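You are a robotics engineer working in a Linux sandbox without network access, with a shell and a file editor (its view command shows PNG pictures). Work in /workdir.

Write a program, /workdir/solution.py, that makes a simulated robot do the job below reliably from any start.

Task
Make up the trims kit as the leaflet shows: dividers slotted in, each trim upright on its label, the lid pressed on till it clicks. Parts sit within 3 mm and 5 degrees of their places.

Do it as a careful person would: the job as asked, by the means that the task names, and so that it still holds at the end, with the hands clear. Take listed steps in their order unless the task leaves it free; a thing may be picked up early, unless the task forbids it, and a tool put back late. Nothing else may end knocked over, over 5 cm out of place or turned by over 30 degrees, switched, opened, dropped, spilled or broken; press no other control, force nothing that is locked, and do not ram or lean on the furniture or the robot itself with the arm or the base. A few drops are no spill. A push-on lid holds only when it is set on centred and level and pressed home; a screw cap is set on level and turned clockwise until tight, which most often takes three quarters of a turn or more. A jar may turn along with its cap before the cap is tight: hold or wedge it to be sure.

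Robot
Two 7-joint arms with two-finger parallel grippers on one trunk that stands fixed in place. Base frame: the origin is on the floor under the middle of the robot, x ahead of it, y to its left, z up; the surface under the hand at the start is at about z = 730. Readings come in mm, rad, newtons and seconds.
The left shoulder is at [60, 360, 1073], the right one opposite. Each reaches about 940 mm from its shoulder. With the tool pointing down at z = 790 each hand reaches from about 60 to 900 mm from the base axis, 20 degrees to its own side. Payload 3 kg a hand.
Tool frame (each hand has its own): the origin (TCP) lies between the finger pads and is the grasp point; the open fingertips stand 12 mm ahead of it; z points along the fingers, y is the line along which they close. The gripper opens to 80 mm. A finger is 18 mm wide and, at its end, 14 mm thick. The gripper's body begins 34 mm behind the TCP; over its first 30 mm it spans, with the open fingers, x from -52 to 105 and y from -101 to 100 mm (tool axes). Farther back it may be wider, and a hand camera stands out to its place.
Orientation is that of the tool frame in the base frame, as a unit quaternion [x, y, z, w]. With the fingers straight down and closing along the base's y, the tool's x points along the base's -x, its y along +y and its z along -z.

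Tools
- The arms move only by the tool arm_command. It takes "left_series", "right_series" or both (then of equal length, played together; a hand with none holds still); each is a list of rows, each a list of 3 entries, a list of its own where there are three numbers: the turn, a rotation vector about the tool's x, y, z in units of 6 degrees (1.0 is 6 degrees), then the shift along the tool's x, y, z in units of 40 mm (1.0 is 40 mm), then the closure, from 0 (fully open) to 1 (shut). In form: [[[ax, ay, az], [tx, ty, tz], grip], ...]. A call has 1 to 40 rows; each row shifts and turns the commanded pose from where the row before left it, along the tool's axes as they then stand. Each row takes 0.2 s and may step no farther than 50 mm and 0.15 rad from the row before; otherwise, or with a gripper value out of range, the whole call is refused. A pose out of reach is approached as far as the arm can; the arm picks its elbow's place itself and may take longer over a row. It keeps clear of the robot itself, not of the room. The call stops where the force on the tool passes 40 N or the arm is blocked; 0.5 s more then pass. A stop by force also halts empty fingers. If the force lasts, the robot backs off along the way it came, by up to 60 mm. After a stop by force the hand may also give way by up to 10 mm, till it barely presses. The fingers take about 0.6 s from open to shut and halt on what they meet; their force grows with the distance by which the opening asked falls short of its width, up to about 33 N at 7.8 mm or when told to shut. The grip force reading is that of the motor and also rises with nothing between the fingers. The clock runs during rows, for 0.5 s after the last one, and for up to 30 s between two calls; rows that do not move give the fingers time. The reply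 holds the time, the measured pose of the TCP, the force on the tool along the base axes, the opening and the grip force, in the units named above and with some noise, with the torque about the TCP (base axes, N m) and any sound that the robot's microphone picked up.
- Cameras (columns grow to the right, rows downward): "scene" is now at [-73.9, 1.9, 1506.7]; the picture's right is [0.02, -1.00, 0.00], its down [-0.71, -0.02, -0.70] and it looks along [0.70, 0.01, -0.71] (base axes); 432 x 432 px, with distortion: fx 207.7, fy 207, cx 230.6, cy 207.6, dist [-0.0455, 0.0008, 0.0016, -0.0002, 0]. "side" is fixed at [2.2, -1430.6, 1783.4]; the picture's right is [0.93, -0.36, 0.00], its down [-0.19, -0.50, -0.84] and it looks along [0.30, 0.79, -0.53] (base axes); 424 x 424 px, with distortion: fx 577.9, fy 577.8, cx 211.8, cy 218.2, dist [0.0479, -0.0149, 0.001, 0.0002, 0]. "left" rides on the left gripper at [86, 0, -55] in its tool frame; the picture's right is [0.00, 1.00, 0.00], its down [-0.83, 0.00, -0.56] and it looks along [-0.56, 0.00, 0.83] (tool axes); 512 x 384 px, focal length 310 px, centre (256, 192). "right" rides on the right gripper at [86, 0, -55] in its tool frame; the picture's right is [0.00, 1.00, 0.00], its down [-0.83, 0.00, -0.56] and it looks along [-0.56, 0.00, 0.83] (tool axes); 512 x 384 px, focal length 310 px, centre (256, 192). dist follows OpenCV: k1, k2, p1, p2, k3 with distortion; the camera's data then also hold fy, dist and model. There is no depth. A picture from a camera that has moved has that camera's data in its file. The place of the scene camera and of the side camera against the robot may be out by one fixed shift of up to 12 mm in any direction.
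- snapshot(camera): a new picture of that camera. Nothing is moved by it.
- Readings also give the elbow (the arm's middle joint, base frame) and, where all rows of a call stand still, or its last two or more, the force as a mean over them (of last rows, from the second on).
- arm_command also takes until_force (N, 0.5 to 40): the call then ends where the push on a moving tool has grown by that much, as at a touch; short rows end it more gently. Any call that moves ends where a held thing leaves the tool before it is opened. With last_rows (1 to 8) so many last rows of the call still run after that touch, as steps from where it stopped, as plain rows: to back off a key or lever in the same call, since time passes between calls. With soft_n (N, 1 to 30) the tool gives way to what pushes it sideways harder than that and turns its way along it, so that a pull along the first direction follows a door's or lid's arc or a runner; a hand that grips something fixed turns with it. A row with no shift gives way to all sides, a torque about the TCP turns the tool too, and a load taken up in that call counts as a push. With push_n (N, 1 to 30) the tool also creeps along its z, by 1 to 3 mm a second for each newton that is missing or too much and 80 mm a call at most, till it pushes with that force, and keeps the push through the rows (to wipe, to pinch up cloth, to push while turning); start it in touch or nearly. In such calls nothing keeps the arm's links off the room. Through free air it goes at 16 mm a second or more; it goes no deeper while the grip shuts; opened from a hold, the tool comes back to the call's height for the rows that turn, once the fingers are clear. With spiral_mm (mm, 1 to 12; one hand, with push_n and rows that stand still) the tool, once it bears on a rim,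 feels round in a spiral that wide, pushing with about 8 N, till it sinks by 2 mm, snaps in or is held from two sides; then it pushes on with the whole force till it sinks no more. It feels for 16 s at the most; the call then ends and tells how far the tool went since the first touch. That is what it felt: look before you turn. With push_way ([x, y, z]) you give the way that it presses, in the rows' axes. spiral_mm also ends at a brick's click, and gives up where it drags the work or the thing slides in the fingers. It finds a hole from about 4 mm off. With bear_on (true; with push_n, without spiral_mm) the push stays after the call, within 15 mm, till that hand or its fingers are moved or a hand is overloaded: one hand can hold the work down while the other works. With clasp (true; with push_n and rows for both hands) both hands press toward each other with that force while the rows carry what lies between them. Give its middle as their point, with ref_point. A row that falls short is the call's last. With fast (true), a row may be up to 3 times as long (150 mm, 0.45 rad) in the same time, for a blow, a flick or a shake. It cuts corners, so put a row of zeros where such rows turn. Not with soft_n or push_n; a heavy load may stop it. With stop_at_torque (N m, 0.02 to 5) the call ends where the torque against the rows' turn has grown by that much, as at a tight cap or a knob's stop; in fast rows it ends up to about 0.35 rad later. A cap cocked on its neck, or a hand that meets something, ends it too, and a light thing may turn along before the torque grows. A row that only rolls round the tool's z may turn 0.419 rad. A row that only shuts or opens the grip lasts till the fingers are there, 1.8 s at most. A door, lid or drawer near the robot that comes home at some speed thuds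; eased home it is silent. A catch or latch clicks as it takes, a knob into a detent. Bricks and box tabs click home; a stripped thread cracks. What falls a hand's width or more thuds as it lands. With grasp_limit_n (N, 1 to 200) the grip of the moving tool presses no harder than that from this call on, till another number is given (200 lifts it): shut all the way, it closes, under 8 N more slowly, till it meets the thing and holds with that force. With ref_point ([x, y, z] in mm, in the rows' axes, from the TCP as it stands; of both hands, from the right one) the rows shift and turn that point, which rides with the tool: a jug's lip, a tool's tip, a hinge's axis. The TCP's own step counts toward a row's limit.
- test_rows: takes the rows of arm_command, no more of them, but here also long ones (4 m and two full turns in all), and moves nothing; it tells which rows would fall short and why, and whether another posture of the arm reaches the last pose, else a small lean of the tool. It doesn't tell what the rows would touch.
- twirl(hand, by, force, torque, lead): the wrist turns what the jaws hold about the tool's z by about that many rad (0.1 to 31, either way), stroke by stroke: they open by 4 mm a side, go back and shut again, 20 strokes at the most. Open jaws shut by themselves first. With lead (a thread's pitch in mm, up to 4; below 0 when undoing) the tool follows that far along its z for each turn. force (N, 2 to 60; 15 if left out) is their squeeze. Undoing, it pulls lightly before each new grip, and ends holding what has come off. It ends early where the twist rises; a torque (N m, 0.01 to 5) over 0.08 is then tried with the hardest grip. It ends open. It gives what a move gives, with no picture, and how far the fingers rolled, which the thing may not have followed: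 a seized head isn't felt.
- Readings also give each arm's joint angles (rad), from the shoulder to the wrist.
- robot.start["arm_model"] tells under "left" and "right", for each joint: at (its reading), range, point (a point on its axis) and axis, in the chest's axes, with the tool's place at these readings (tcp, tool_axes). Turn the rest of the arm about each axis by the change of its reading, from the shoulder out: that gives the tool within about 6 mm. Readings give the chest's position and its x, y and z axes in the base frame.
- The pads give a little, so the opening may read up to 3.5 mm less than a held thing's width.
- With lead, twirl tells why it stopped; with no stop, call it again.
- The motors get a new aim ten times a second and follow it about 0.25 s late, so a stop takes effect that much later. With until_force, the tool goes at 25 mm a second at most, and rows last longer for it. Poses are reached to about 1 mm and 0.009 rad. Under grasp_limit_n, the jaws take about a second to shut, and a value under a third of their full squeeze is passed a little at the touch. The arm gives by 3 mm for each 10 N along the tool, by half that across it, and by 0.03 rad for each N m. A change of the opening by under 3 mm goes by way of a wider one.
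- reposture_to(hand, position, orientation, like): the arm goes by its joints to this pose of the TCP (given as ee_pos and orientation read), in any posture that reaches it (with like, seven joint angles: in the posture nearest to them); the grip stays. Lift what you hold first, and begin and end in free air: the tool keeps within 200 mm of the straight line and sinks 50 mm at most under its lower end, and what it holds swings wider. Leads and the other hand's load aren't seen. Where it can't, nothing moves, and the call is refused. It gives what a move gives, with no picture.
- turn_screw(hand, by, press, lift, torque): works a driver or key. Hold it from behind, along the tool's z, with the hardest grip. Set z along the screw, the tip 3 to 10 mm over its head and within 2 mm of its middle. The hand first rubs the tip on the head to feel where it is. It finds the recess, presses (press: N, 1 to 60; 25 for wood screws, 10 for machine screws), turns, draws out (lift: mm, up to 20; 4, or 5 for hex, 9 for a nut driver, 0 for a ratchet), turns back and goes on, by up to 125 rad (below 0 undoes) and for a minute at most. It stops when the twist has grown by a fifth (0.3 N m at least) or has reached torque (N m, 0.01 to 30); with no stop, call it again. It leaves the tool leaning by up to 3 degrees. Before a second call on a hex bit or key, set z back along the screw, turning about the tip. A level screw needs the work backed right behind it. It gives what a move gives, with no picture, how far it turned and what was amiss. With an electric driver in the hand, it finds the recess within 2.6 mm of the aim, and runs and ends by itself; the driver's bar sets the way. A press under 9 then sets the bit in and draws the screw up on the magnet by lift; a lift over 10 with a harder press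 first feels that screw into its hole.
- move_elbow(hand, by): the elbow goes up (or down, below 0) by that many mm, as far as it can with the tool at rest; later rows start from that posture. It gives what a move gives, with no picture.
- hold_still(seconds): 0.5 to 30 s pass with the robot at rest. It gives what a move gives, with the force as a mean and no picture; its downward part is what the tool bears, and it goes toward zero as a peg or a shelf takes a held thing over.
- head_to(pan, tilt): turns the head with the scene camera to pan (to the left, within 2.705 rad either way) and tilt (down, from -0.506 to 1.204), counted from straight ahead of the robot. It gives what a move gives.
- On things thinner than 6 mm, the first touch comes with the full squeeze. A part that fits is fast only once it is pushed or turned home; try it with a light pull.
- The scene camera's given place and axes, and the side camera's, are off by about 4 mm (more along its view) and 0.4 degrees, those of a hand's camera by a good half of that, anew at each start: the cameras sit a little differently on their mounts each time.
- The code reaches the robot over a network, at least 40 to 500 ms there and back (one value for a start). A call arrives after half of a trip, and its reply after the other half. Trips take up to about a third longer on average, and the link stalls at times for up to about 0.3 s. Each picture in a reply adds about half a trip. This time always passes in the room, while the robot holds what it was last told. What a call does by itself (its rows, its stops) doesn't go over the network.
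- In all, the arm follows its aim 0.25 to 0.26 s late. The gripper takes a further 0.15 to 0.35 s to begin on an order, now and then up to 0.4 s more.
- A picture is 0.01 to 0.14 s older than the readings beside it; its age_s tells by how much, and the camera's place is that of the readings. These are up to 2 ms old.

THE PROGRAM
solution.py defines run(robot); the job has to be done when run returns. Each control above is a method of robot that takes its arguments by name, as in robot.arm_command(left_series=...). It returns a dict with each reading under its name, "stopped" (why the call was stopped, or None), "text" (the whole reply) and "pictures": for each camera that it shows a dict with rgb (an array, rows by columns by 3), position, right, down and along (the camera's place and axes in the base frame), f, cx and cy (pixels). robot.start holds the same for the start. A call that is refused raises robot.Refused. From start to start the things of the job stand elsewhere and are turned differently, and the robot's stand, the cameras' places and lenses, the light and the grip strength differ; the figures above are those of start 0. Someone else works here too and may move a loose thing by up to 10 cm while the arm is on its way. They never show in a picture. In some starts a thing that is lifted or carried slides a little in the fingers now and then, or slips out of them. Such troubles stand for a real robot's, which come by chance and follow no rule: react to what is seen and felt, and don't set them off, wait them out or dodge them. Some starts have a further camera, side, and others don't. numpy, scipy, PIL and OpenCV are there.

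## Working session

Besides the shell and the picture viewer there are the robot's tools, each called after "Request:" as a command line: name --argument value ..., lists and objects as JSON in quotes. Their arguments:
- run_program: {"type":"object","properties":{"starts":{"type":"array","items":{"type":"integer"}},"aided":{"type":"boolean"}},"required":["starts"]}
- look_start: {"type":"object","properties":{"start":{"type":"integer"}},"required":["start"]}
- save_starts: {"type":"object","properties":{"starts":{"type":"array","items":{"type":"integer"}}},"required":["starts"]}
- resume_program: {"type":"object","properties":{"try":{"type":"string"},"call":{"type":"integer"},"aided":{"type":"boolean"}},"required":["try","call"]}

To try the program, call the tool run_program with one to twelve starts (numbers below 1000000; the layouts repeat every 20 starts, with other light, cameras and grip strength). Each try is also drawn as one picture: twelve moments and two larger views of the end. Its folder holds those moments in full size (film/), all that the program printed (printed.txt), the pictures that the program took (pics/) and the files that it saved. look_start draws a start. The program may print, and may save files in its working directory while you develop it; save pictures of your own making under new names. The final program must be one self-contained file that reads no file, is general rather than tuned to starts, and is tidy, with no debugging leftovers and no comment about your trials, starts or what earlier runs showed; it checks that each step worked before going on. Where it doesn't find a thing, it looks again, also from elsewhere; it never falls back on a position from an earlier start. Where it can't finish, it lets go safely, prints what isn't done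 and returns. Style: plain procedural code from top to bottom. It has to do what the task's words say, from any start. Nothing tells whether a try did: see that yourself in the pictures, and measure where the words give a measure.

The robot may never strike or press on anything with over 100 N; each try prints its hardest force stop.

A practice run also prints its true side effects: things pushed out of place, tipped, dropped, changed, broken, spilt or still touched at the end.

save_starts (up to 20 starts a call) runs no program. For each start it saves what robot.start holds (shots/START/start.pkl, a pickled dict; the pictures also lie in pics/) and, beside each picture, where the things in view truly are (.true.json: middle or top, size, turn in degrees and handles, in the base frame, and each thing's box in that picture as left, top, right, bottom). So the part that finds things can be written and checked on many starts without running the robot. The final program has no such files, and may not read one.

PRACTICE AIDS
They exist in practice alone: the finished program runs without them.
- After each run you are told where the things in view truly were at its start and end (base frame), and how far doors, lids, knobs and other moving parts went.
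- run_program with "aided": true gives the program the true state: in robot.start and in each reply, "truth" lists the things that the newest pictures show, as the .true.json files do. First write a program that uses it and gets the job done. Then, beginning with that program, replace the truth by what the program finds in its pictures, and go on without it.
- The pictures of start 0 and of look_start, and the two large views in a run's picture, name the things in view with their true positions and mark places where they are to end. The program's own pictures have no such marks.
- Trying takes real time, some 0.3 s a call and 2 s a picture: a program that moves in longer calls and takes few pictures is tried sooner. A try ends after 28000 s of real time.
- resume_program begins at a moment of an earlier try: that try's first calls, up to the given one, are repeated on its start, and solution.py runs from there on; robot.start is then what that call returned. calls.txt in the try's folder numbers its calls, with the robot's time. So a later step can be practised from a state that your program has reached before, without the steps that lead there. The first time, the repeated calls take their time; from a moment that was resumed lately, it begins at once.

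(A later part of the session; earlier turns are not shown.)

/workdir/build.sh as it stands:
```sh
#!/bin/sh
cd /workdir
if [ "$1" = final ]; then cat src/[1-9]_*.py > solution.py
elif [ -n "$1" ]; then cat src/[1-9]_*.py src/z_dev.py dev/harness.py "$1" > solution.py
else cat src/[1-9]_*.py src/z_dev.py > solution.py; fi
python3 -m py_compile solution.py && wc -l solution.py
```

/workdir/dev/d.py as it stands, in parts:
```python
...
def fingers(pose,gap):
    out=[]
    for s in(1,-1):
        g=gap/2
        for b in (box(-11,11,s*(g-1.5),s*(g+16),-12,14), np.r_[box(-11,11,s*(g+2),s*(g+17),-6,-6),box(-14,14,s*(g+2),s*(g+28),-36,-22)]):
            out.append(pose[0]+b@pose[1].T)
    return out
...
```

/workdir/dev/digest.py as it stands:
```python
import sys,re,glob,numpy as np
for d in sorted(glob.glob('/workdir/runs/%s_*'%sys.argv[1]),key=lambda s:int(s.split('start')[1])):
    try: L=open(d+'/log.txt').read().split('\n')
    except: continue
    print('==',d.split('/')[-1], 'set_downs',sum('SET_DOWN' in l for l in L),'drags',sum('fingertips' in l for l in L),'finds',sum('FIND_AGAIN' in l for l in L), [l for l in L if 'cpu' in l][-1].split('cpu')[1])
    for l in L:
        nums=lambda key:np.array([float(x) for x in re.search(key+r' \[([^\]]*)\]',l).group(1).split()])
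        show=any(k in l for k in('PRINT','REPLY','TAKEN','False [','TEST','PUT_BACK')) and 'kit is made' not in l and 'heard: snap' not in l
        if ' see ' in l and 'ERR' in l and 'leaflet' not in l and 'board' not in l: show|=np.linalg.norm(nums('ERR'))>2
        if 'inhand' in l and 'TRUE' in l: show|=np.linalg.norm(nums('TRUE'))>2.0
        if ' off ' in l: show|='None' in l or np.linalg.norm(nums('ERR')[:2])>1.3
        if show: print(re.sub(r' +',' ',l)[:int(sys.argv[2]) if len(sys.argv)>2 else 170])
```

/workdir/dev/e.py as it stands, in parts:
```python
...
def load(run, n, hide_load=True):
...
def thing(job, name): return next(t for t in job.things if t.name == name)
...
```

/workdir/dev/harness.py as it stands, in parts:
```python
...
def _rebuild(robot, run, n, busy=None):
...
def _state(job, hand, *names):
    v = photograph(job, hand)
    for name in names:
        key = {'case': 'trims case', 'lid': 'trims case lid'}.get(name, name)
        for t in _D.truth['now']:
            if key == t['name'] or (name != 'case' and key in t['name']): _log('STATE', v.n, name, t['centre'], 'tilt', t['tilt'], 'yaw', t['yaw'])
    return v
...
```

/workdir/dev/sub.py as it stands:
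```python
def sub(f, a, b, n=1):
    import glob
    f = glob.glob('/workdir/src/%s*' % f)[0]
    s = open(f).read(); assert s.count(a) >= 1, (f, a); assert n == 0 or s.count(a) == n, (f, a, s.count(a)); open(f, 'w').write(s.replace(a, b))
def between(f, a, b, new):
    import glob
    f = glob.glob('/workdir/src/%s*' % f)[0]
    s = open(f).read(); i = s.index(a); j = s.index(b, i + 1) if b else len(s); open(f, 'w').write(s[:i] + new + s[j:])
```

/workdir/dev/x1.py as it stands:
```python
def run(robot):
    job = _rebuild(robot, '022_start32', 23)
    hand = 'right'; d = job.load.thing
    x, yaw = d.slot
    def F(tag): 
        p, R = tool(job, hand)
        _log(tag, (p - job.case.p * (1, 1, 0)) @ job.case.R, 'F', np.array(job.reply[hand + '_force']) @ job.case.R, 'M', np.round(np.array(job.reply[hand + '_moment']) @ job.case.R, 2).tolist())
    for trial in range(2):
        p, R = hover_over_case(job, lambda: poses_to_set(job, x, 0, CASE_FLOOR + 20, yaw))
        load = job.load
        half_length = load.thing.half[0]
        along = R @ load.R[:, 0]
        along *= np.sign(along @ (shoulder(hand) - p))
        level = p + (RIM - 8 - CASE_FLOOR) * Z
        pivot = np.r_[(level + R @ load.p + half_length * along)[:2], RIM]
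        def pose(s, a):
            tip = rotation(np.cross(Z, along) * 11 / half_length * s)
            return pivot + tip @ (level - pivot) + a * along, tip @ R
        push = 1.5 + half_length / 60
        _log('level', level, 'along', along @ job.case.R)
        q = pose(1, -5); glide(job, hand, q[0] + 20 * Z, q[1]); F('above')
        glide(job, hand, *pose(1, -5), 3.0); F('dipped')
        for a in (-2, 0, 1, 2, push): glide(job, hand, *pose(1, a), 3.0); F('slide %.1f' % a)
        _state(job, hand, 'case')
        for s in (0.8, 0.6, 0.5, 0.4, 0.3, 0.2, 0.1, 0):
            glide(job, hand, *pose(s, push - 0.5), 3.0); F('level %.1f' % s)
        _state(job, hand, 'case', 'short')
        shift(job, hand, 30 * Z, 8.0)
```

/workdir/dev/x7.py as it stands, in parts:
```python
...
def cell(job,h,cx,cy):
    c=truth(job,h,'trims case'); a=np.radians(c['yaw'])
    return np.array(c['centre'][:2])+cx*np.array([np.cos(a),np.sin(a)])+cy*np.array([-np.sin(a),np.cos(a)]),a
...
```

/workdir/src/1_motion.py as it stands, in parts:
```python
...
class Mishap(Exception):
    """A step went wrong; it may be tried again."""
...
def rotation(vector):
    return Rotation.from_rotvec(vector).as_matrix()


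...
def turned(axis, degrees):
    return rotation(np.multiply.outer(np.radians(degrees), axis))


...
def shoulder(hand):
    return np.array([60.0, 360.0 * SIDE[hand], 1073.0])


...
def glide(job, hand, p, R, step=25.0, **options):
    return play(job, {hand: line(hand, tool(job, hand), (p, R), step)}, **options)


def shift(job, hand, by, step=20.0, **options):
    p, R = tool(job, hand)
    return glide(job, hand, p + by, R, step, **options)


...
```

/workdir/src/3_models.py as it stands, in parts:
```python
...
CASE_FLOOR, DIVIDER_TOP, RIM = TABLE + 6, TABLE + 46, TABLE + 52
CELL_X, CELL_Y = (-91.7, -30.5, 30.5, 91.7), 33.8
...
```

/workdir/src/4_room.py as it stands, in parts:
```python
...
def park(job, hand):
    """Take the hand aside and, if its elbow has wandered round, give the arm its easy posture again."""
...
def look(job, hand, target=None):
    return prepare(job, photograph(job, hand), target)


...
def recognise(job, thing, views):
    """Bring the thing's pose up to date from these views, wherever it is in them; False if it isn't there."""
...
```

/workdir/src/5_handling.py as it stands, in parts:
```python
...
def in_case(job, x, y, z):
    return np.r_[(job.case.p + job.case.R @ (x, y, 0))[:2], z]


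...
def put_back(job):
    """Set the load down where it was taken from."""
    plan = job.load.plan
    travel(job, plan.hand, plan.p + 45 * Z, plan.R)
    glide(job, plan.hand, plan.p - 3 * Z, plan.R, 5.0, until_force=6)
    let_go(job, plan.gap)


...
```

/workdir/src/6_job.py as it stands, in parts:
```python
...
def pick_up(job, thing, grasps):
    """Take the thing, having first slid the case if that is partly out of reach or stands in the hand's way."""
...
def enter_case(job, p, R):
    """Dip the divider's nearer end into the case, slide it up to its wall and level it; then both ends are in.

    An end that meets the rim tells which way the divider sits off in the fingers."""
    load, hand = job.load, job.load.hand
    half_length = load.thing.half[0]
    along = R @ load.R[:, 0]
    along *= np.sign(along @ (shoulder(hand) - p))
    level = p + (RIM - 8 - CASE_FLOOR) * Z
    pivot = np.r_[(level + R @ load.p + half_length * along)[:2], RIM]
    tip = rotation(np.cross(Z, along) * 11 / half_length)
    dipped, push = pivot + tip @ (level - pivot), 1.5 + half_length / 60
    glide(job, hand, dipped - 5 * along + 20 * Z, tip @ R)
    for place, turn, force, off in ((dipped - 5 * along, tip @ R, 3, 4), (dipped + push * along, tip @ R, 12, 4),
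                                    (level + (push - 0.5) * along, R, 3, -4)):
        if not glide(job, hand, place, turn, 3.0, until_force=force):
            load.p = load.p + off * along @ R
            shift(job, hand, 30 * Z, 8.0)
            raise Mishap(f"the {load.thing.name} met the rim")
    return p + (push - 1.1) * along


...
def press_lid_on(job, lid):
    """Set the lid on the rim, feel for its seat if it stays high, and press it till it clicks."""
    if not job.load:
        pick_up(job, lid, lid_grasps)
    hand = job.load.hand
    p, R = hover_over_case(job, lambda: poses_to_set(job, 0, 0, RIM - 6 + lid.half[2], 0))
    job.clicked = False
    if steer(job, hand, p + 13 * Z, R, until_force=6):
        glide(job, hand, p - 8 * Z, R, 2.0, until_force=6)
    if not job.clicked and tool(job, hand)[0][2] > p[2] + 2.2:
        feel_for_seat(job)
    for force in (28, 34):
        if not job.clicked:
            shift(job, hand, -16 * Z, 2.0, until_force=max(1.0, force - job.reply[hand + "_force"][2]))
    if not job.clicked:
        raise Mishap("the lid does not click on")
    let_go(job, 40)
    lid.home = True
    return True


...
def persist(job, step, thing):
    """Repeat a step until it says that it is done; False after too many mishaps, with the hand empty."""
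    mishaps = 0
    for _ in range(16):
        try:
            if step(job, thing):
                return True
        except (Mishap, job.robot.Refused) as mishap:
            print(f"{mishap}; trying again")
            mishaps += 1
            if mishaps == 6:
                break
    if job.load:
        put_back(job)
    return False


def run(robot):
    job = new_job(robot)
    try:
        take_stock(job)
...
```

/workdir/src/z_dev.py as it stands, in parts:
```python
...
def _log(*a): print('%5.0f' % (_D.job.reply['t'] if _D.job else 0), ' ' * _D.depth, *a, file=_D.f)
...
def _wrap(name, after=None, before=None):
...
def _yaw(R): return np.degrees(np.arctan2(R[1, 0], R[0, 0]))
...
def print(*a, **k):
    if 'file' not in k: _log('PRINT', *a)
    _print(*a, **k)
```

```bash
cd /workdir; python3 - <<'E'
import sys; sys.path.insert(0,'dev')
from sub import *
sub('6','''(level + (push - 0.5) * along, R, 3, -4)):
        if not glide(job, hand, place, turn, 3.0, until_force=force):''','''(level + (push - 1.4) * along, R, 3, -4)):
        if not any(glide(job, hand, place, turn, 3.0, until_force=force) for _ in range(2)):''')
sub('6','''shift(job, hand, -16 * Z, 2.0, until_force=max''','''shift(job, hand, -16 * Z, 1.3, until_force=max''')
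sub('6','''def run(robot):''','''def withdraw(job):
    """Let go of any load and take the hand well clear of the kit."""
    for _ in range(3):
        try:
            if job.load:
                put_back(job)
            if job.busy:
                park(job, job.busy)
        except (Mishap, job.robot.Refused) as mishap:
            print(f"While taking the hand clear: {mishap}")


def run(robot):''')
sub('6','''    try:
        if job.load:
            put_back(job)
        if job.busy:
            park(job, job.busy)
    except (Mishap, robot.Refused) as mishap:
        print(f"The hand could not be taken clear: {mishap}")
    job.faults''','''    withdraw(job)
    job.faults''')
E
cat > dev/x3.py <<'E'
def run(robot):
    job = _rebuild(robot, '022_start32', 23)
    d = job.load.thing
    for wrong, d in zip((1.5, -6, 6), job.dividers[1:]):
        if not job.load: pick_up(job, d, divider_grasps)
        job.load.p = job.load.p + wrong * X
        _log('SABOTAGE', wrong)
        persist(job, slot_divider, d)
        _state(job, 'right', d.name, 'case')
        if job.faults: return print(job.faults)
E
./build.sh dev/x3.py
```

```text
1549 solution.py
```

Request:
resume_program --try "022_start32" --call 87 --aided true

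```text
start 32: the program ran to its end; ended at 373 s after 134 calls; force stops 0; side effects: none; picture: runs/024_start32/film.png
truly, at the start (base frame, mm): trims case middle [714.0, -157.0, 756.0], turned 79.0 degrees; long divider middle [608.0, -455.0, 758.0], turned -90.0 degrees; short divider middle [641.0, -395.0, 758.0], turned -90.0 degrees; short divider middle [671.0, -515.0, 758.0], turned -90.0 degrees; short divider middle [701.0, -395.0, 758.0], turned -90.0 degrees; small white spool middle [468.0, 194.0, 749.0], turned 76.0 degrees; small red spool middle [519.0, 82.0, 749.0], turned -18.0 degrees; small blue spool middle [705.0, 122.0, 757.0], turned -46.0 degrees; needle tube middle [594.0, -45.0, 749.0], turned -177.0 degrees; elastic roll middle [840.0, -4.0, 745.0], turned -83.0 degrees; size label roll middle [459.0, 53.0, 745.0], turned -141.0 degrees; orange button pot middle [570.0, 356.0, 748.0], turned 4.0 degrees; press stud tin middle [863.0, 208.0, 752.0], turned 128.0 degrees; trims case lid middle [801.0, -455.0, 752.0], turned -90.0 degrees; small pink spool middle [628.0, 209.0, 757.0], turned -90.0 degrees; purple button pot middle [703.0, 277.0, 756.0], turned -90.0 degrees
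truly, at the end (base frame, mm): trims case middle [698.0, -151.0, 756.0], turned 87.0 degrees; long divider middle [698.0, -152.0, 756.0], turned -93.0 degrees; short divider middle [641.0, -391.0, 758.0], turned -90.0 degrees; short divider middle [695.0, -212.0, 756.0], turned -2.0 degrees; short divider middle [698.0, -151.0, 756.0], turned -3.0 degrees; small white spool middle [468.0, 194.0, 749.0], turned 76.0 degrees; small red spool middle [519.0, 82.0, 749.0], turned -18.0 degrees; small blue spool middle [705.0, 122.0, 757.0], turned -46.0 degrees; needle tube middle [594.0, -45.0, 749.0], turned -177.0 degrees; elastic roll middle [840.0, -4.0, 745.0], turned -83.0 degrees; size label roll middle [459.0, 53.0, 745.0], turned -141.0 degrees; orange button pot middle [570.0, 356.0, 748.0], turned 4.0 degrees; press stud tin middle [863.0, 208.0, 752.0], turned 128.0 degrees; trims case lid middle [801.0, -455.0, 752.0], turned -90.0 degrees; trims kit parts board middle [733.0, -455.0, 740.0], turned -90.0 degrees; purple button pot middle [703.0, 277.0, 756.0], turned -90.0 degrees
the short divider met the rim; trying again
the short divider met the rim; trying again
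the short divider met the rim; trying again
the short divider met the rim; trying again
the short divider met the rim; trying again
the short divider met the rim; trying again
the short divider met the rim; trying again
```

```bash
cd /workdir; sed 's/  */ /g' runs/024_start32/log.txt | grep -v " plan " | cut -c1-130
```

```text
 164 SABOTAGE 1.5
 164 SLOT_DIVIDER short divider cpu 4 wall 6
 168 inhand 1 TRUE [-1.6 0.3 0.1] tilt 0
 168 see case [1] True [ 714.2 -160.4 756. ] tilt 0 yaw 79.5 ['e0.73 t0.35 s0.52'] ERR [ 0.2 -0.4 0. ] tilt 0 yaw 80.0
 176 stop right [714.5, -222.0, 771.8] [1.1, -0.2, 0.4] gap 2.2
 179 let go [ 714.5 -222. 771.8] gap 2.2 -> 12.0
 182 STATE 2 short divider [641.0, -395.0, 758.0] tilt 0 yaw -90.0
 182 STATE 2 short divider [701.0, -220.0, 756.0] tilt 0 yaw -10.0
 182 STATE 2 short divider [701.0, -395.0, 758.0] tilt 0 yaw -90.0
 182 STATE 2 case [712.0, -160.0, 756.0] tilt 0 yaw 79.0
 188 see short divider [3] True [ 701.1 -394.7 758. ] tilt 0 yaw 90.1 ['e0.96 t0.58 s0.52'] ERR [0.1 0.3 0. ] tilt 0 yaw -90.0
 198 held short divider 2.1 [-12.7 -0. 15.1] pitch -0.1
 198 SABOTAGE -6
 198 SLOT_DIVIDER short divider cpu 5 wall 51
 203 inhand 4 TRUE [6.4 0.2 0.4] tilt 0
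 203 see case [4] True [ 711.7 -159.7 756. ] tilt 0 yaw 79.1 ['e0.71 t0.29 s0.64', 'e0.71 t0.29 s0.64'] ERR [-0.3 0.3 0. ] tilt 0 
 209 stop right [726.9, -162.0, 813.5] [-1.1, 0.0, 0.5] gap 2.1
 211 stop right [727.4, -161.6, 814.7] [-0.5, -0.2, 0.0] gap 2.1
 214 PRINT the short divider met the rim; trying again
 214 SLOT_DIVIDER short divider cpu 6 wall 77
 215 inhand 5 TRUE [ 1.8 -0.1 0.2] tilt 0
 215 see case [5] True [ 713.1 -159.9 756. ] tilt 0 yaw 79.0 ['e0.70 t0.31 s0.63'] ERR [0.1 0.1 0. ] tilt 0 yaw 79.0
 221 stop right [725.6, -161.7, 808.8] [-0.3, 0.3, 0.3] gap 2.1
 224 stop right [726.8, -162.8, 775.1] [0.2, -0.4, 0.1] gap 2.1
 227 let go [ 726.8 -162.8 775.1] gap 2.1 -> 12.0
 231 see case [6] True [ 714.1 -160.3 756. ] tilt 0 yaw 78.9 ['e0.74 t0.33 s0.67'] ERR [ 0.1 -0.3 0. ] tilt 0 yaw 79.0
 241 stop right [673.7, -152.2, 788.4] [-0.1, 0.5, 0.2] gap 0.0
 244 fingertips [ 672.6 -152.2 776. ] 775.9
 252 fingertips [ 755.5 -168.4 776. ] 775.4
 254 STATE 7 short divider [641.0, -395.0, 758.0] tilt 0 yaw -90.0
 254 STATE 7 short divider [703.0, -220.0, 756.0] tilt 0 yaw -11.0
 254 STATE 7 short divider [714.0, -160.0, 756.0] tilt 0 yaw -11.0
 254 STATE 7 case [714.0, -160.0, 756.0] tilt 0 yaw 79.0
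 254 FIND_AGAIN right short divider cpu 7 wall 131
 279 see short divider [8, 9] True [ 641.1 -394.7 758. ] tilt 0 yaw -90.0 ['e0.59 t0.32 s2.49'] ERR [0.1 0.3 0. ] tilt 0 yaw -90.0
 289 see short divider [20] True [ 641.4 -394.8 758. ] tilt 0 yaw -89.9 ['e0.89 t0.43 s0.51'] ERR [0.4 0.2 0. ] tilt 0 yaw -90.0
 298 held short divider 2.0 [-13.7 -0. 14.9] pitch -0.2
 298 SABOTAGE 6
 298 SLOT_DIVIDER short divider cpu 12 wall 187
 302 inhand 21 TRUE [-6.1 0.3 0.3] tilt 0
 302 see case [21] True [ 714.1 -160.4 756. ] tilt 0 yaw 78.8 ['e0.77 t0.33 s0.54'] ERR [ 0.1 -0.4 0. ] tilt 0 yaw 79.0
 308 stop right [730.6, -101.0, 811.8] [-0.9, -0.2, 1.7] gap 2.0
 310 stop right [731.0, -100.9, 812.2] [-0.5, -0.9, 2.0] gap 2.0
 313 PRINT the short divider met the rim; trying again
 313 SLOT_DIVIDER short divider cpu 13 wall 213
 314 inhand 22 TRUE [-10.5 -0.3 0.1] tilt 0
 314 see case [22] True [ 708.8 -157.2 756. ] tilt 0 yaw 81.5 ['e0.74 t0.34 s0.55', 'e0.74 t0.34 s0.55'] ERR [-0.2 -0.2 0. ] tilt 
 316 stop right [721.4, -99.1, 827.7] [-0.6, -1.4, 1.0] gap 2.0
 318 stop right [721.8, -98.1, 827.5] [0.6, 0.5, 0.5] gap 2.0
 321 PRINT the short divider met the rim; trying again
 321 SLOT_DIVIDER short divider cpu 14 wall 227
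 322 inhand 23 TRUE [-5.9 -0.3 -0.1] tilt 0
 322 see case [23] True [ 708.6 -157.2 756. ] tilt 0 yaw 81.6 ['e0.75 t0.33 s0.54'] ERR [-0.4 -0.2 0. ] tilt 0 yaw 82.0
 328 stop right [722.0, -97.8, 811.7] [-1.7, -0.3, 3.1] gap 2.0
 330 stop right [722.2, -97.9, 812.3] [0.1, 0.5, 2.9] gap 2.0
 333 PRINT the short divider met the rim; trying again
 333 SLOT_DIVIDER short divider cpu 14 wall 245
 334 inhand 24 TRUE [-10.3 -0.3 0.3] tilt 0
 334 see case [24] True [ 702.7 -153.9 756. ] tilt 0 yaw 84.3 ['e0.67 t0.36 s0.55', 'e0.67 t0.36 s0.55'] ERR [-0.3 0.1 0. ] tilt 0
 337 stop right [712.0, -94.0, 828.1] [1.5, 0.2, -0.3] gap 2.0
 339 stop right [712.4, -94.0, 827.7] [0.5, 0.0, 0.2] gap 2.0
 342 PRINT the short divider met the rim; trying again
 342 SLOT_DIVIDER short divider cpu 15 wall 260
 343 inhand 25 TRUE [-5.6 0. 0.4] tilt 0
 343 see case [25] True [ 702.9 -154. 756. ] tilt 0 yaw 84.5 ['e0.74 t0.35 s0.54'] ERR [-0.1 0. 0. ] tilt 0 yaw 85.0
 349 stop right [713.9, -92.6, 811.7] [-1.1, 0.2, -0.7] gap 2.0
 351 stop right [713.2, -93.6, 812.1] [-1.0, -0.1, 1.2] gap 2.0
 354 PRINT the short divider met the rim; trying again
 354 SLOT_DIVIDER short divider cpu 16 wall 280
 355 inhand 26 TRUE [-9.7 -0.2 0.3] tilt 0
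 355 see case [26] True [ 697.8 -151.3 756. ] tilt 0 yaw 87.0 ['e0.74 t0.33 s0.55', 'e0.74 t0.33 s0.55'] ERR [-0.2 -0.3 0. ] tilt 
 358 stop right [704.6, -90.1, 828.0] [0.3, 0.1, 0.1] gap 2.0
 360 stop right [705.0, -89.7, 827.6] [0.9, 0.1, 0.9] gap 2.0
 363 PRINT the short divider met the rim; trying again
 363 PUT_BACK cpu 17 wall 294
 367 stop right [642.4, -408.0, 785.2] [0.3, 0.0, 0.2] gap 2.0
 370 let go [ 642.4 -408. 785.2] gap 2.0 -> 17.0
 373 STATE 27 short divider [641.0, -391.0, 758.0] tilt 0 yaw -90.0
 373 STATE 27 short divider [695.0, -212.0, 756.0] tilt 0 yaw -2.0
 373 STATE 27 short divider [698.0, -151.0, 756.0] tilt 0 yaw -3.0
 373 STATE 27 case [698.0, -151.0, 756.0] tilt 0 yaw 87.0
```

```bash
cd /workdir; python3 - <<'E'
import sys; sys.path.insert(0,'dev')
from sub import *
between('6','def enter_case','def slot_divider','''def enter_case(job, p, R):
    """Dip the divider's nearer end into the case, slide it up to its wall and level it; then both ends are in.

    If it meets something, how far it has pushed the case tells how it sits off in the fingers."""
    load, hand = job.load, job.load.hand
    half_length, slot = load.thing.half[0], (load.thing.slot[0], 0, RIM)
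    along = R @ load.R[:, 0]
    along *= np.sign(along @ (shoulder(hand) - p))
    level = p + (RIM - 8 - CASE_FLOOR) * Z
    pivot = np.r_[(level + R @ load.p + half_length * along)[:2], RIM]
    tip = rotation(np.cross(Z, along) * 11 / half_length)
    dipped, push, play_in_slot = pivot + tip @ (level - pivot), 0.4 + half_length / 60, 1.1

    def gets_to(place, turn, force):
        return any(glide(job, hand, place, turn, 3.0, until_force=force) for _ in range(2))

    glide(job, hand, dipped - 5 * along + 20 * Z, tip @ R)
    near_end_in = gets_to(dipped - 5 * along, tip @ R, 3)
    if (near_end_in and gets_to(dipped + (push + play_in_slot) * along, tip @ R, 12)
            and gets_to(level + (push - 0.3) * along, R, 3)):
        return p + push * along
    shift(job, hand, 30 * Z, 8.0)
    before = in_case(job, *slot)
    recognise(job, job.case, [look(job, hand)])
    pushed = (in_case(job, *slot) - before) @ along
    off = 5 if not near_end_in else min(pushed - push, 8) if pushed > 0.8 else -4
    load.p = load.p + off * along @ R
    raise Mishap(f"the {load.thing.name} caught on the case")


''')
E
sed -i 's/zip((1.5, -6, 6)/zip((6, -6, -5)/' dev/x3.py; ./build.sh dev/x3.py; cat dev/sub.py
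```

```text
1557 solution.py
def sub(f, a, b, n=1):
    import glob
    f = glob.glob('/workdir/src/%s*' % f)[0]
    s = open(f).read(); assert s.count(a) >= 1, (f, a); assert n == 0 or s.count(a) == n, (f, a, s.count(a)); open(f, 'w').write(s.replace(a, b))
def between(f, a, b, new):
    import glob
    f = glob.glob('/workdir/src/%s*' % f)[0]
    s = open(f).read(); i = s.index(a); j = s.index(b, i + 1) if b else len(s); open(f, 'w').write(s[:i] + new + s[j:])
```

Request:
resume_program --try "022_start32" --call 87 --aided true

```text
start 32: the program ran to its end; ended at 350 s after 123 calls; force stops 0; side effects: none; picture: runs/025_start32/film.png
truly, at the start (base frame, mm): trims case middle [714.0, -157.0, 756.0], turned 79.0 degrees; long divider middle [608.0, -455.0, 758.0], turned -90.0 degrees; short divider middle [641.0, -395.0, 758.0], turned -90.0 degrees; short divider middle [671.0, -515.0, 758.0], turned -90.0 degrees; short divider middle [701.0, -395.0, 758.0], turned -90.0 degrees; small white spool middle [468.0, 194.0, 749.0], turned 76.0 degrees; small red spool middle [519.0, 82.0, 749.0], turned -18.0 degrees; small blue spool middle [705.0, 122.0, 757.0], turned -46.0 degrees; needle tube middle [594.0, -45.0, 749.0], turned -177.0 degrees; elastic roll middle [840.0, -4.0, 745.0], turned -83.0 degrees; size label roll middle [459.0, 53.0, 745.0], turned -141.0 degrees; orange button pot middle [570.0, 356.0, 748.0], turned 4.0 degrees; press stud tin middle [863.0, 208.0, 752.0], turned 128.0 degrees; trims case lid middle [801.0, -455.0, 752.0], turned -90.0 degrees; small pink spool middle [628.0, 209.0, 757.0], turned -90.0 degrees; purple button pot middle [703.0, 277.0, 756.0], turned -90.0 degrees
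truly, at the end (base frame, mm): trims case middle [707.0, -163.0, 756.0], turned 77.0 degrees; long divider middle [708.0, -163.0, 756.0], turned -103.0 degrees; short divider middle [722.0, -103.0, 756.0], turned -13.0 degrees; short divider middle [694.0, -223.0, 756.0], turned -13.0 degrees; short divider middle [707.0, -163.0, 756.0], turned -13.0 degrees; small white spool middle [468.0, 194.0, 749.0], turned 76.0 degrees; small red spool middle [519.0, 82.0, 749.0], turned -18.0 degrees; small blue spool middle [705.0, 122.0, 757.0], turned -46.0 degrees; needle tube middle [594.0, -45.0, 749.0], turned -177.0 degrees; elastic roll middle [840.0, -4.0, 745.0], turned -83.0 degrees; size label roll middle [459.0, 53.0, 745.0], turned -141.0 degrees; orange button pot middle [570.0, 356.0, 748.0], turned 4.0 degrees; press stud tin middle [863.0, 208.0, 752.0], turned 128.0 degrees; trims case lid middle [801.0, -455.0, 752.0], turned -90.0 degrees; trims kit leaflet middle [983.0, -140.0, 863.0], turned -90.0 degrees; trims kit parts board middle [733.0, 175.0, 734.0], turned -90.0 degrees
the short divider caught on the case; trying again
the short divider caught on the case; trying again
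the short divider caught on the case; trying again
the short divider caught on the case; trying again
```

```bash
cd /workdir; sed 's/  */ /g' runs/025_start32/log.txt | grep -v " plan " | cut -c1-130
```

```text
 164 SABOTAGE 6
 164 SLOT_DIVIDER short divider cpu 3 wall 6
 167 inhand 1 TRUE [-5.2 -0.6 0.2] tilt 0
 167 see case [1] True [ 713.8 -160.4 756. ] tilt 0 yaw 79.5 ['e0.76 t0.40 s0.52'] ERR [-0.2 -0.4 0. ] tilt 0 yaw 80.0
 173 stop right [707.4, -221.0, 812.3] [-1.0, 0.7, 1.8] gap 2.2
 175 stop right [707.4, -221.2, 812.6] [1.2, 0.4, 1.7] gap 2.2
 178 see case [2] True [ 707.7 -161.9 756. ] tilt 0 yaw 76.9 ['e0.76 t0.45 s0.55', 'e0.76 t0.45 s0.55'] ERR [-0.3 -0.9 0. ] tilt 0
 178 PRINT the short divider caught on the case; trying again
 178 SLOT_DIVIDER short divider cpu 4 wall 29
 180 inhand 3 TRUE [ 1. -0.3 1.1] tilt 0
 180 see case [3] True [ 707.6 -161.8 756. ] tilt 0 yaw 77.0 ['e0.74 t0.34 s0.52'] ERR [-0.4 -0.8 0. ] tilt 0 yaw 77.0
 188 stop right [707.4, -224.4, 771.8] [-0.3, -0.1, -0.3] gap 2.2
 191 let go [ 707.4 -224.4 771.8] gap 2.2 -> 12.0
 195 STATE 4 short divider [641.0, -395.0, 758.0] tilt 0 yaw -90.0
 195 STATE 4 short divider [693.0, -222.0, 756.0] tilt 0 yaw -13.0
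 195 STATE 4 short divider [701.0, -395.0, 758.0] tilt 0 yaw -90.0
 195 STATE 4 case [707.0, -162.0, 756.0] tilt 0 yaw 77.0
 200 see short divider [5] True [ 701.2 -394.6 758. ] tilt 0 yaw 90.0 ['e0.85 t0.40 s0.54'] ERR [0.2 0.4 0. ] tilt 0 yaw -90.0
 210 held short divider 2.2 [-12.9 -0. 14.7] pitch -0.1
 210 SABOTAGE -6
 210 SLOT_DIVIDER short divider cpu 5 wall 71
 214 inhand 6 TRUE [ 6.3 -0.1 0.1] tilt 0
 214 see case [6] True [ 707.3 -162.8 756. ] tilt 0 yaw 76.8 ['e0.73 t0.28 s0.63'] ERR [ 0.3 -0.8 0. ] tilt 0 yaw 77.0
 220 stop right [721.8, -166.9, 813.8] [1.1, -0.7, -0.8] gap 2.2
 222 stop right [721.1, -165.9, 812.8] [0.6, 1.5, 0.2] gap 2.2
 225 see case [7] True [ 708.5 -162.8 756. ] tilt 0 yaw 76.7 ['e0.79 t0.37 s0.68'] ERR [ 0.5 -0.8 0. ] tilt 0 yaw 77.0
 225 PRINT the short divider caught on the case; trying again
 225 SLOT_DIVIDER short divider cpu 6 wall 92
 226 inhand 8 TRUE [ 2.2 -0.2 0.2] tilt 0
 226 see case [8] True [ 708.3 -162.7 756. ] tilt 0 yaw 76.9 ['e0.73 t0.31 s0.62'] ERR [ 0.3 -0.7 0. ] tilt 0 yaw 77.0
 234 stop right [722.4, -165.8, 770.9] [-0.4, -0.5, 0.8] gap 2.2
 238 let go [ 722.4 -165.8 770.9] gap 2.2 -> 12.0
 241 STATE 9 short divider [641.0, -395.0, 758.0] tilt 0 yaw -90.0
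 241 STATE 9 short divider [697.0, -224.0, 756.0] tilt 0 yaw -13.0
 241 STATE 9 short divider [710.0, -163.0, 756.0] tilt 0 yaw -13.0
 241 STATE 9 case [710.0, -164.0, 756.0] tilt 0 yaw 77.0
 241 FIND_AGAIN right short divider cpu 6 wall 114
 268 see short divider [10, 11] True [ 641. -394.5 758. ] tilt 0 yaw 90.0 ['e0.63 t0.34 s2.32'] ERR [0. 0.5 0. ] tilt 0 yaw -90.0
 276 see short divider [22] True [ 641.1 -394.9 758. ] tilt 0 yaw 90.2 ['e0.93 t0.35 s0.51'] ERR [0.1 0.1 0. ] tilt 0 yaw -90.0
 286 held short divider 2.2 [-12.9 -0. 14.6] pitch -0.2
 286 SABOTAGE -5
 286 SLOT_DIVIDER short divider cpu 10 wall 173
 290 inhand 23 TRUE [5.2 0.3 4.7] tilt 4
 290 see case [23] True [ 710.5 -163.5 756. ] tilt 0 yaw 76.8 ['e0.71 t0.29 s0.55'] ERR [0.5 0.5 0. ] tilt 0 yaw 77.0
 295 stop right [739.1, -107.3, 814.4] [-0.1, 1.2, 2.1] gap 2.2
 297 stop right [739.0, -107.7, 814.7] [-0.6, 0.1, 0.6] gap 2.2
 300 see case [24] True [ 710.2 -163.5 756. ] tilt 0 yaw 76.8 ['e0.74 t0.33 s0.59'] ERR [0.2 0.5 0. ] tilt 0 yaw 77.0
 300 PRINT the short divider caught on the case; trying again
 300 SLOT_DIVIDER short divider cpu 11 wall 198
 302 inhand 25 TRUE [ 1.6 -0.5 4.8] tilt 4
 302 see case [25] True [ 710.7 -163.7 756. ] tilt 0 yaw 76.8 ['e0.71 t0.31 s0.55'] ERR [0.7 0.3 0. ] tilt 0 yaw 77.0
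 307 stop right [735.5, -107.4, 811.3] [-2.7, -0.2, 2.3] gap 2.2
 309 stop right [735.5, -107.3, 810.9] [0.2, -0.3, 0.3] gap 2.2
 312 see case [26] True [ 710.7 -163.5 756. ] tilt 0 yaw 76.6 ['e0.75 t0.33 s0.58'] ERR [-0.3 -0.5 0. ] tilt 0 yaw 77.0
 312 PRINT the short divider caught on the case; trying again
 312 SLOT_DIVIDER short divider cpu 11 wall 218
 314 inhand 27 TRUE [-2.2 0.1 4.7] tilt 5
 314 see case [27] True [ 710.6 -163. 756. ] tilt 0 yaw 76.4 ['e0.75 t0.36 s0.54'] ERR [-0.4 -0. 0. ] tilt 0 yaw 77.0
 319 stop right [730.6, -104.9, 811.1] [-0.1, 0.2, 0.8] gap 2.2
 322 stop right [734.0, -105.9, 778.7] [0.4, 0.4, -0.2] gap 2.2
 325 let go [ 734. -105.9 778.7] gap 2.2 -> 12.0
 328 see case [28] True [ 707.3 -162.9 756. ] tilt 0 yaw 76.9 ['e0.75 t0.36 s0.60', 'e0.76 t0.30 s0.60'] ERR [0.3 0.1 0. ] tilt 0 
 339 fingertips [680. -93.9 776. ] 775.4
 341 JOINTS right [0.093, 0.939, 0.335, 1.311, -0.332, 0.951, -0.846] short [-1.7 -3.9 -8.4]
 348 fingertips [ 762.3 -113.1 776. ] 775.5
 350 STATE 29 short divider [722.0, -103.0, 756.0] tilt 0 yaw -13.0
 350 STATE 29 short divider [694.0, -223.0, 756.0] tilt 0 yaw -13.0
 350 STATE 29 short divider [707.0, -163.0, 756.0] tilt 0 yaw -13.0
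 350 STATE 29 case [707.0, -163.0, 756.0] tilt 0 yaw 77.0
```

```bash
cd /workdir; ls runs/022_start16/film runs/022_start16/pics | head -50 | tr '\n' ' '; cat runs/022_start16/printed.txt | head; python3 - <<'E'
import pickle
d=pickle.load(open('/workdir/runs/022_start16/v062.pkl','rb')); print(d['truth'][0], len(d['truth']))
E
```

```text
runs/022_start16/film: 00_0s.png 01_26s.png 02_88s.png 03_114s.png 04_144s.png 05_179s.png 06_216s.png 07_273s.png 08_340s.png 09_426s.png 10_529s.png 11_657s.png  runs/022_start16/pics: 000_left.json 000_left.png 000_right.json 000_right.png 000_scene.json 000_scene.png 000_side.json 000_side.png 002_left.json 002_left.png 003_right.json 003_right.png 006_left.json 006_left.png 007_right.json 007_right.png 009_left.json 009_left.png 010_right.json 010_right.png 013_left.json 013_left.png 014_right.json 014_right.png 016_left.json 016_left.png 017_right.json 017_right.png 020_left.json 020_left.png 021_right.json 021_right.png 026_left.json 026_left.png 030_left.json the long divider met the rim; trying again
the fingers did not close on the white spool; trying again
The kit is made up and the lid has clicked on.
{'name': 'trims case', 'centre': [473.0, -7.0, 756.0], 'size': [250.0, 138.0, 52.0], 'yaw': 160.0, 'tilt': 0, 'foot_top_z': [730.0, 782.0]} 16
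```

```bash
cd /workdir; cat >> src/z_dev.py <<'E'
def _result(r, job):
    T = job.robot.snapshot(camera='scene').get('truth') or []
    c = [t for t in T if t['name'] == 'trims case']
    if not c: return _log('RESULT no truth')
    cp = np.array(c[0]['centre']); out = []
    yaw = _yaw(job.case.R); yaw += np.clip((c[0]['yaw'] - yaw + 90) % 180 - 90 - np.clip((c[0]['yaw'] - yaw + 90) % 180 - 90, -0.5, 0.5), -90, 90)
    Rc = turned(Z, yaw)
    want = [(d.name, (d.slot[0], 0, 0)) for d in job.dividers] + [(t.name, (CELL_X[t.cell[0]], CELL_Y * t.cell[1], t.half[2] - 20)) for t in job.trims] + [('case lid', (0, 0, 33))]
    for name, w in want:
        e = min(((np.linalg.norm((t['centre'] - cp) @ Rc - w), t['tilt']) for t in T if name in t['name']), default=(99, 99))
        out.append((round(float(e[0]), 1), e[1], name))
    _log('RESULT', 'OK' if all(e < 3 and t < 5 for e, t, _ in out) else 'BAD', sorted(out)[::-1][:3], 'tilt', max(o[1] for o in out))
_wrap('withdraw', _result)
E
sed -i "s/show=any(k in l for k in('PRINT',/show=any(k in l for k in('RESULT','PRINT',/" dev/digest.py; ./build.sh
```

```text
1523 solution.py
```

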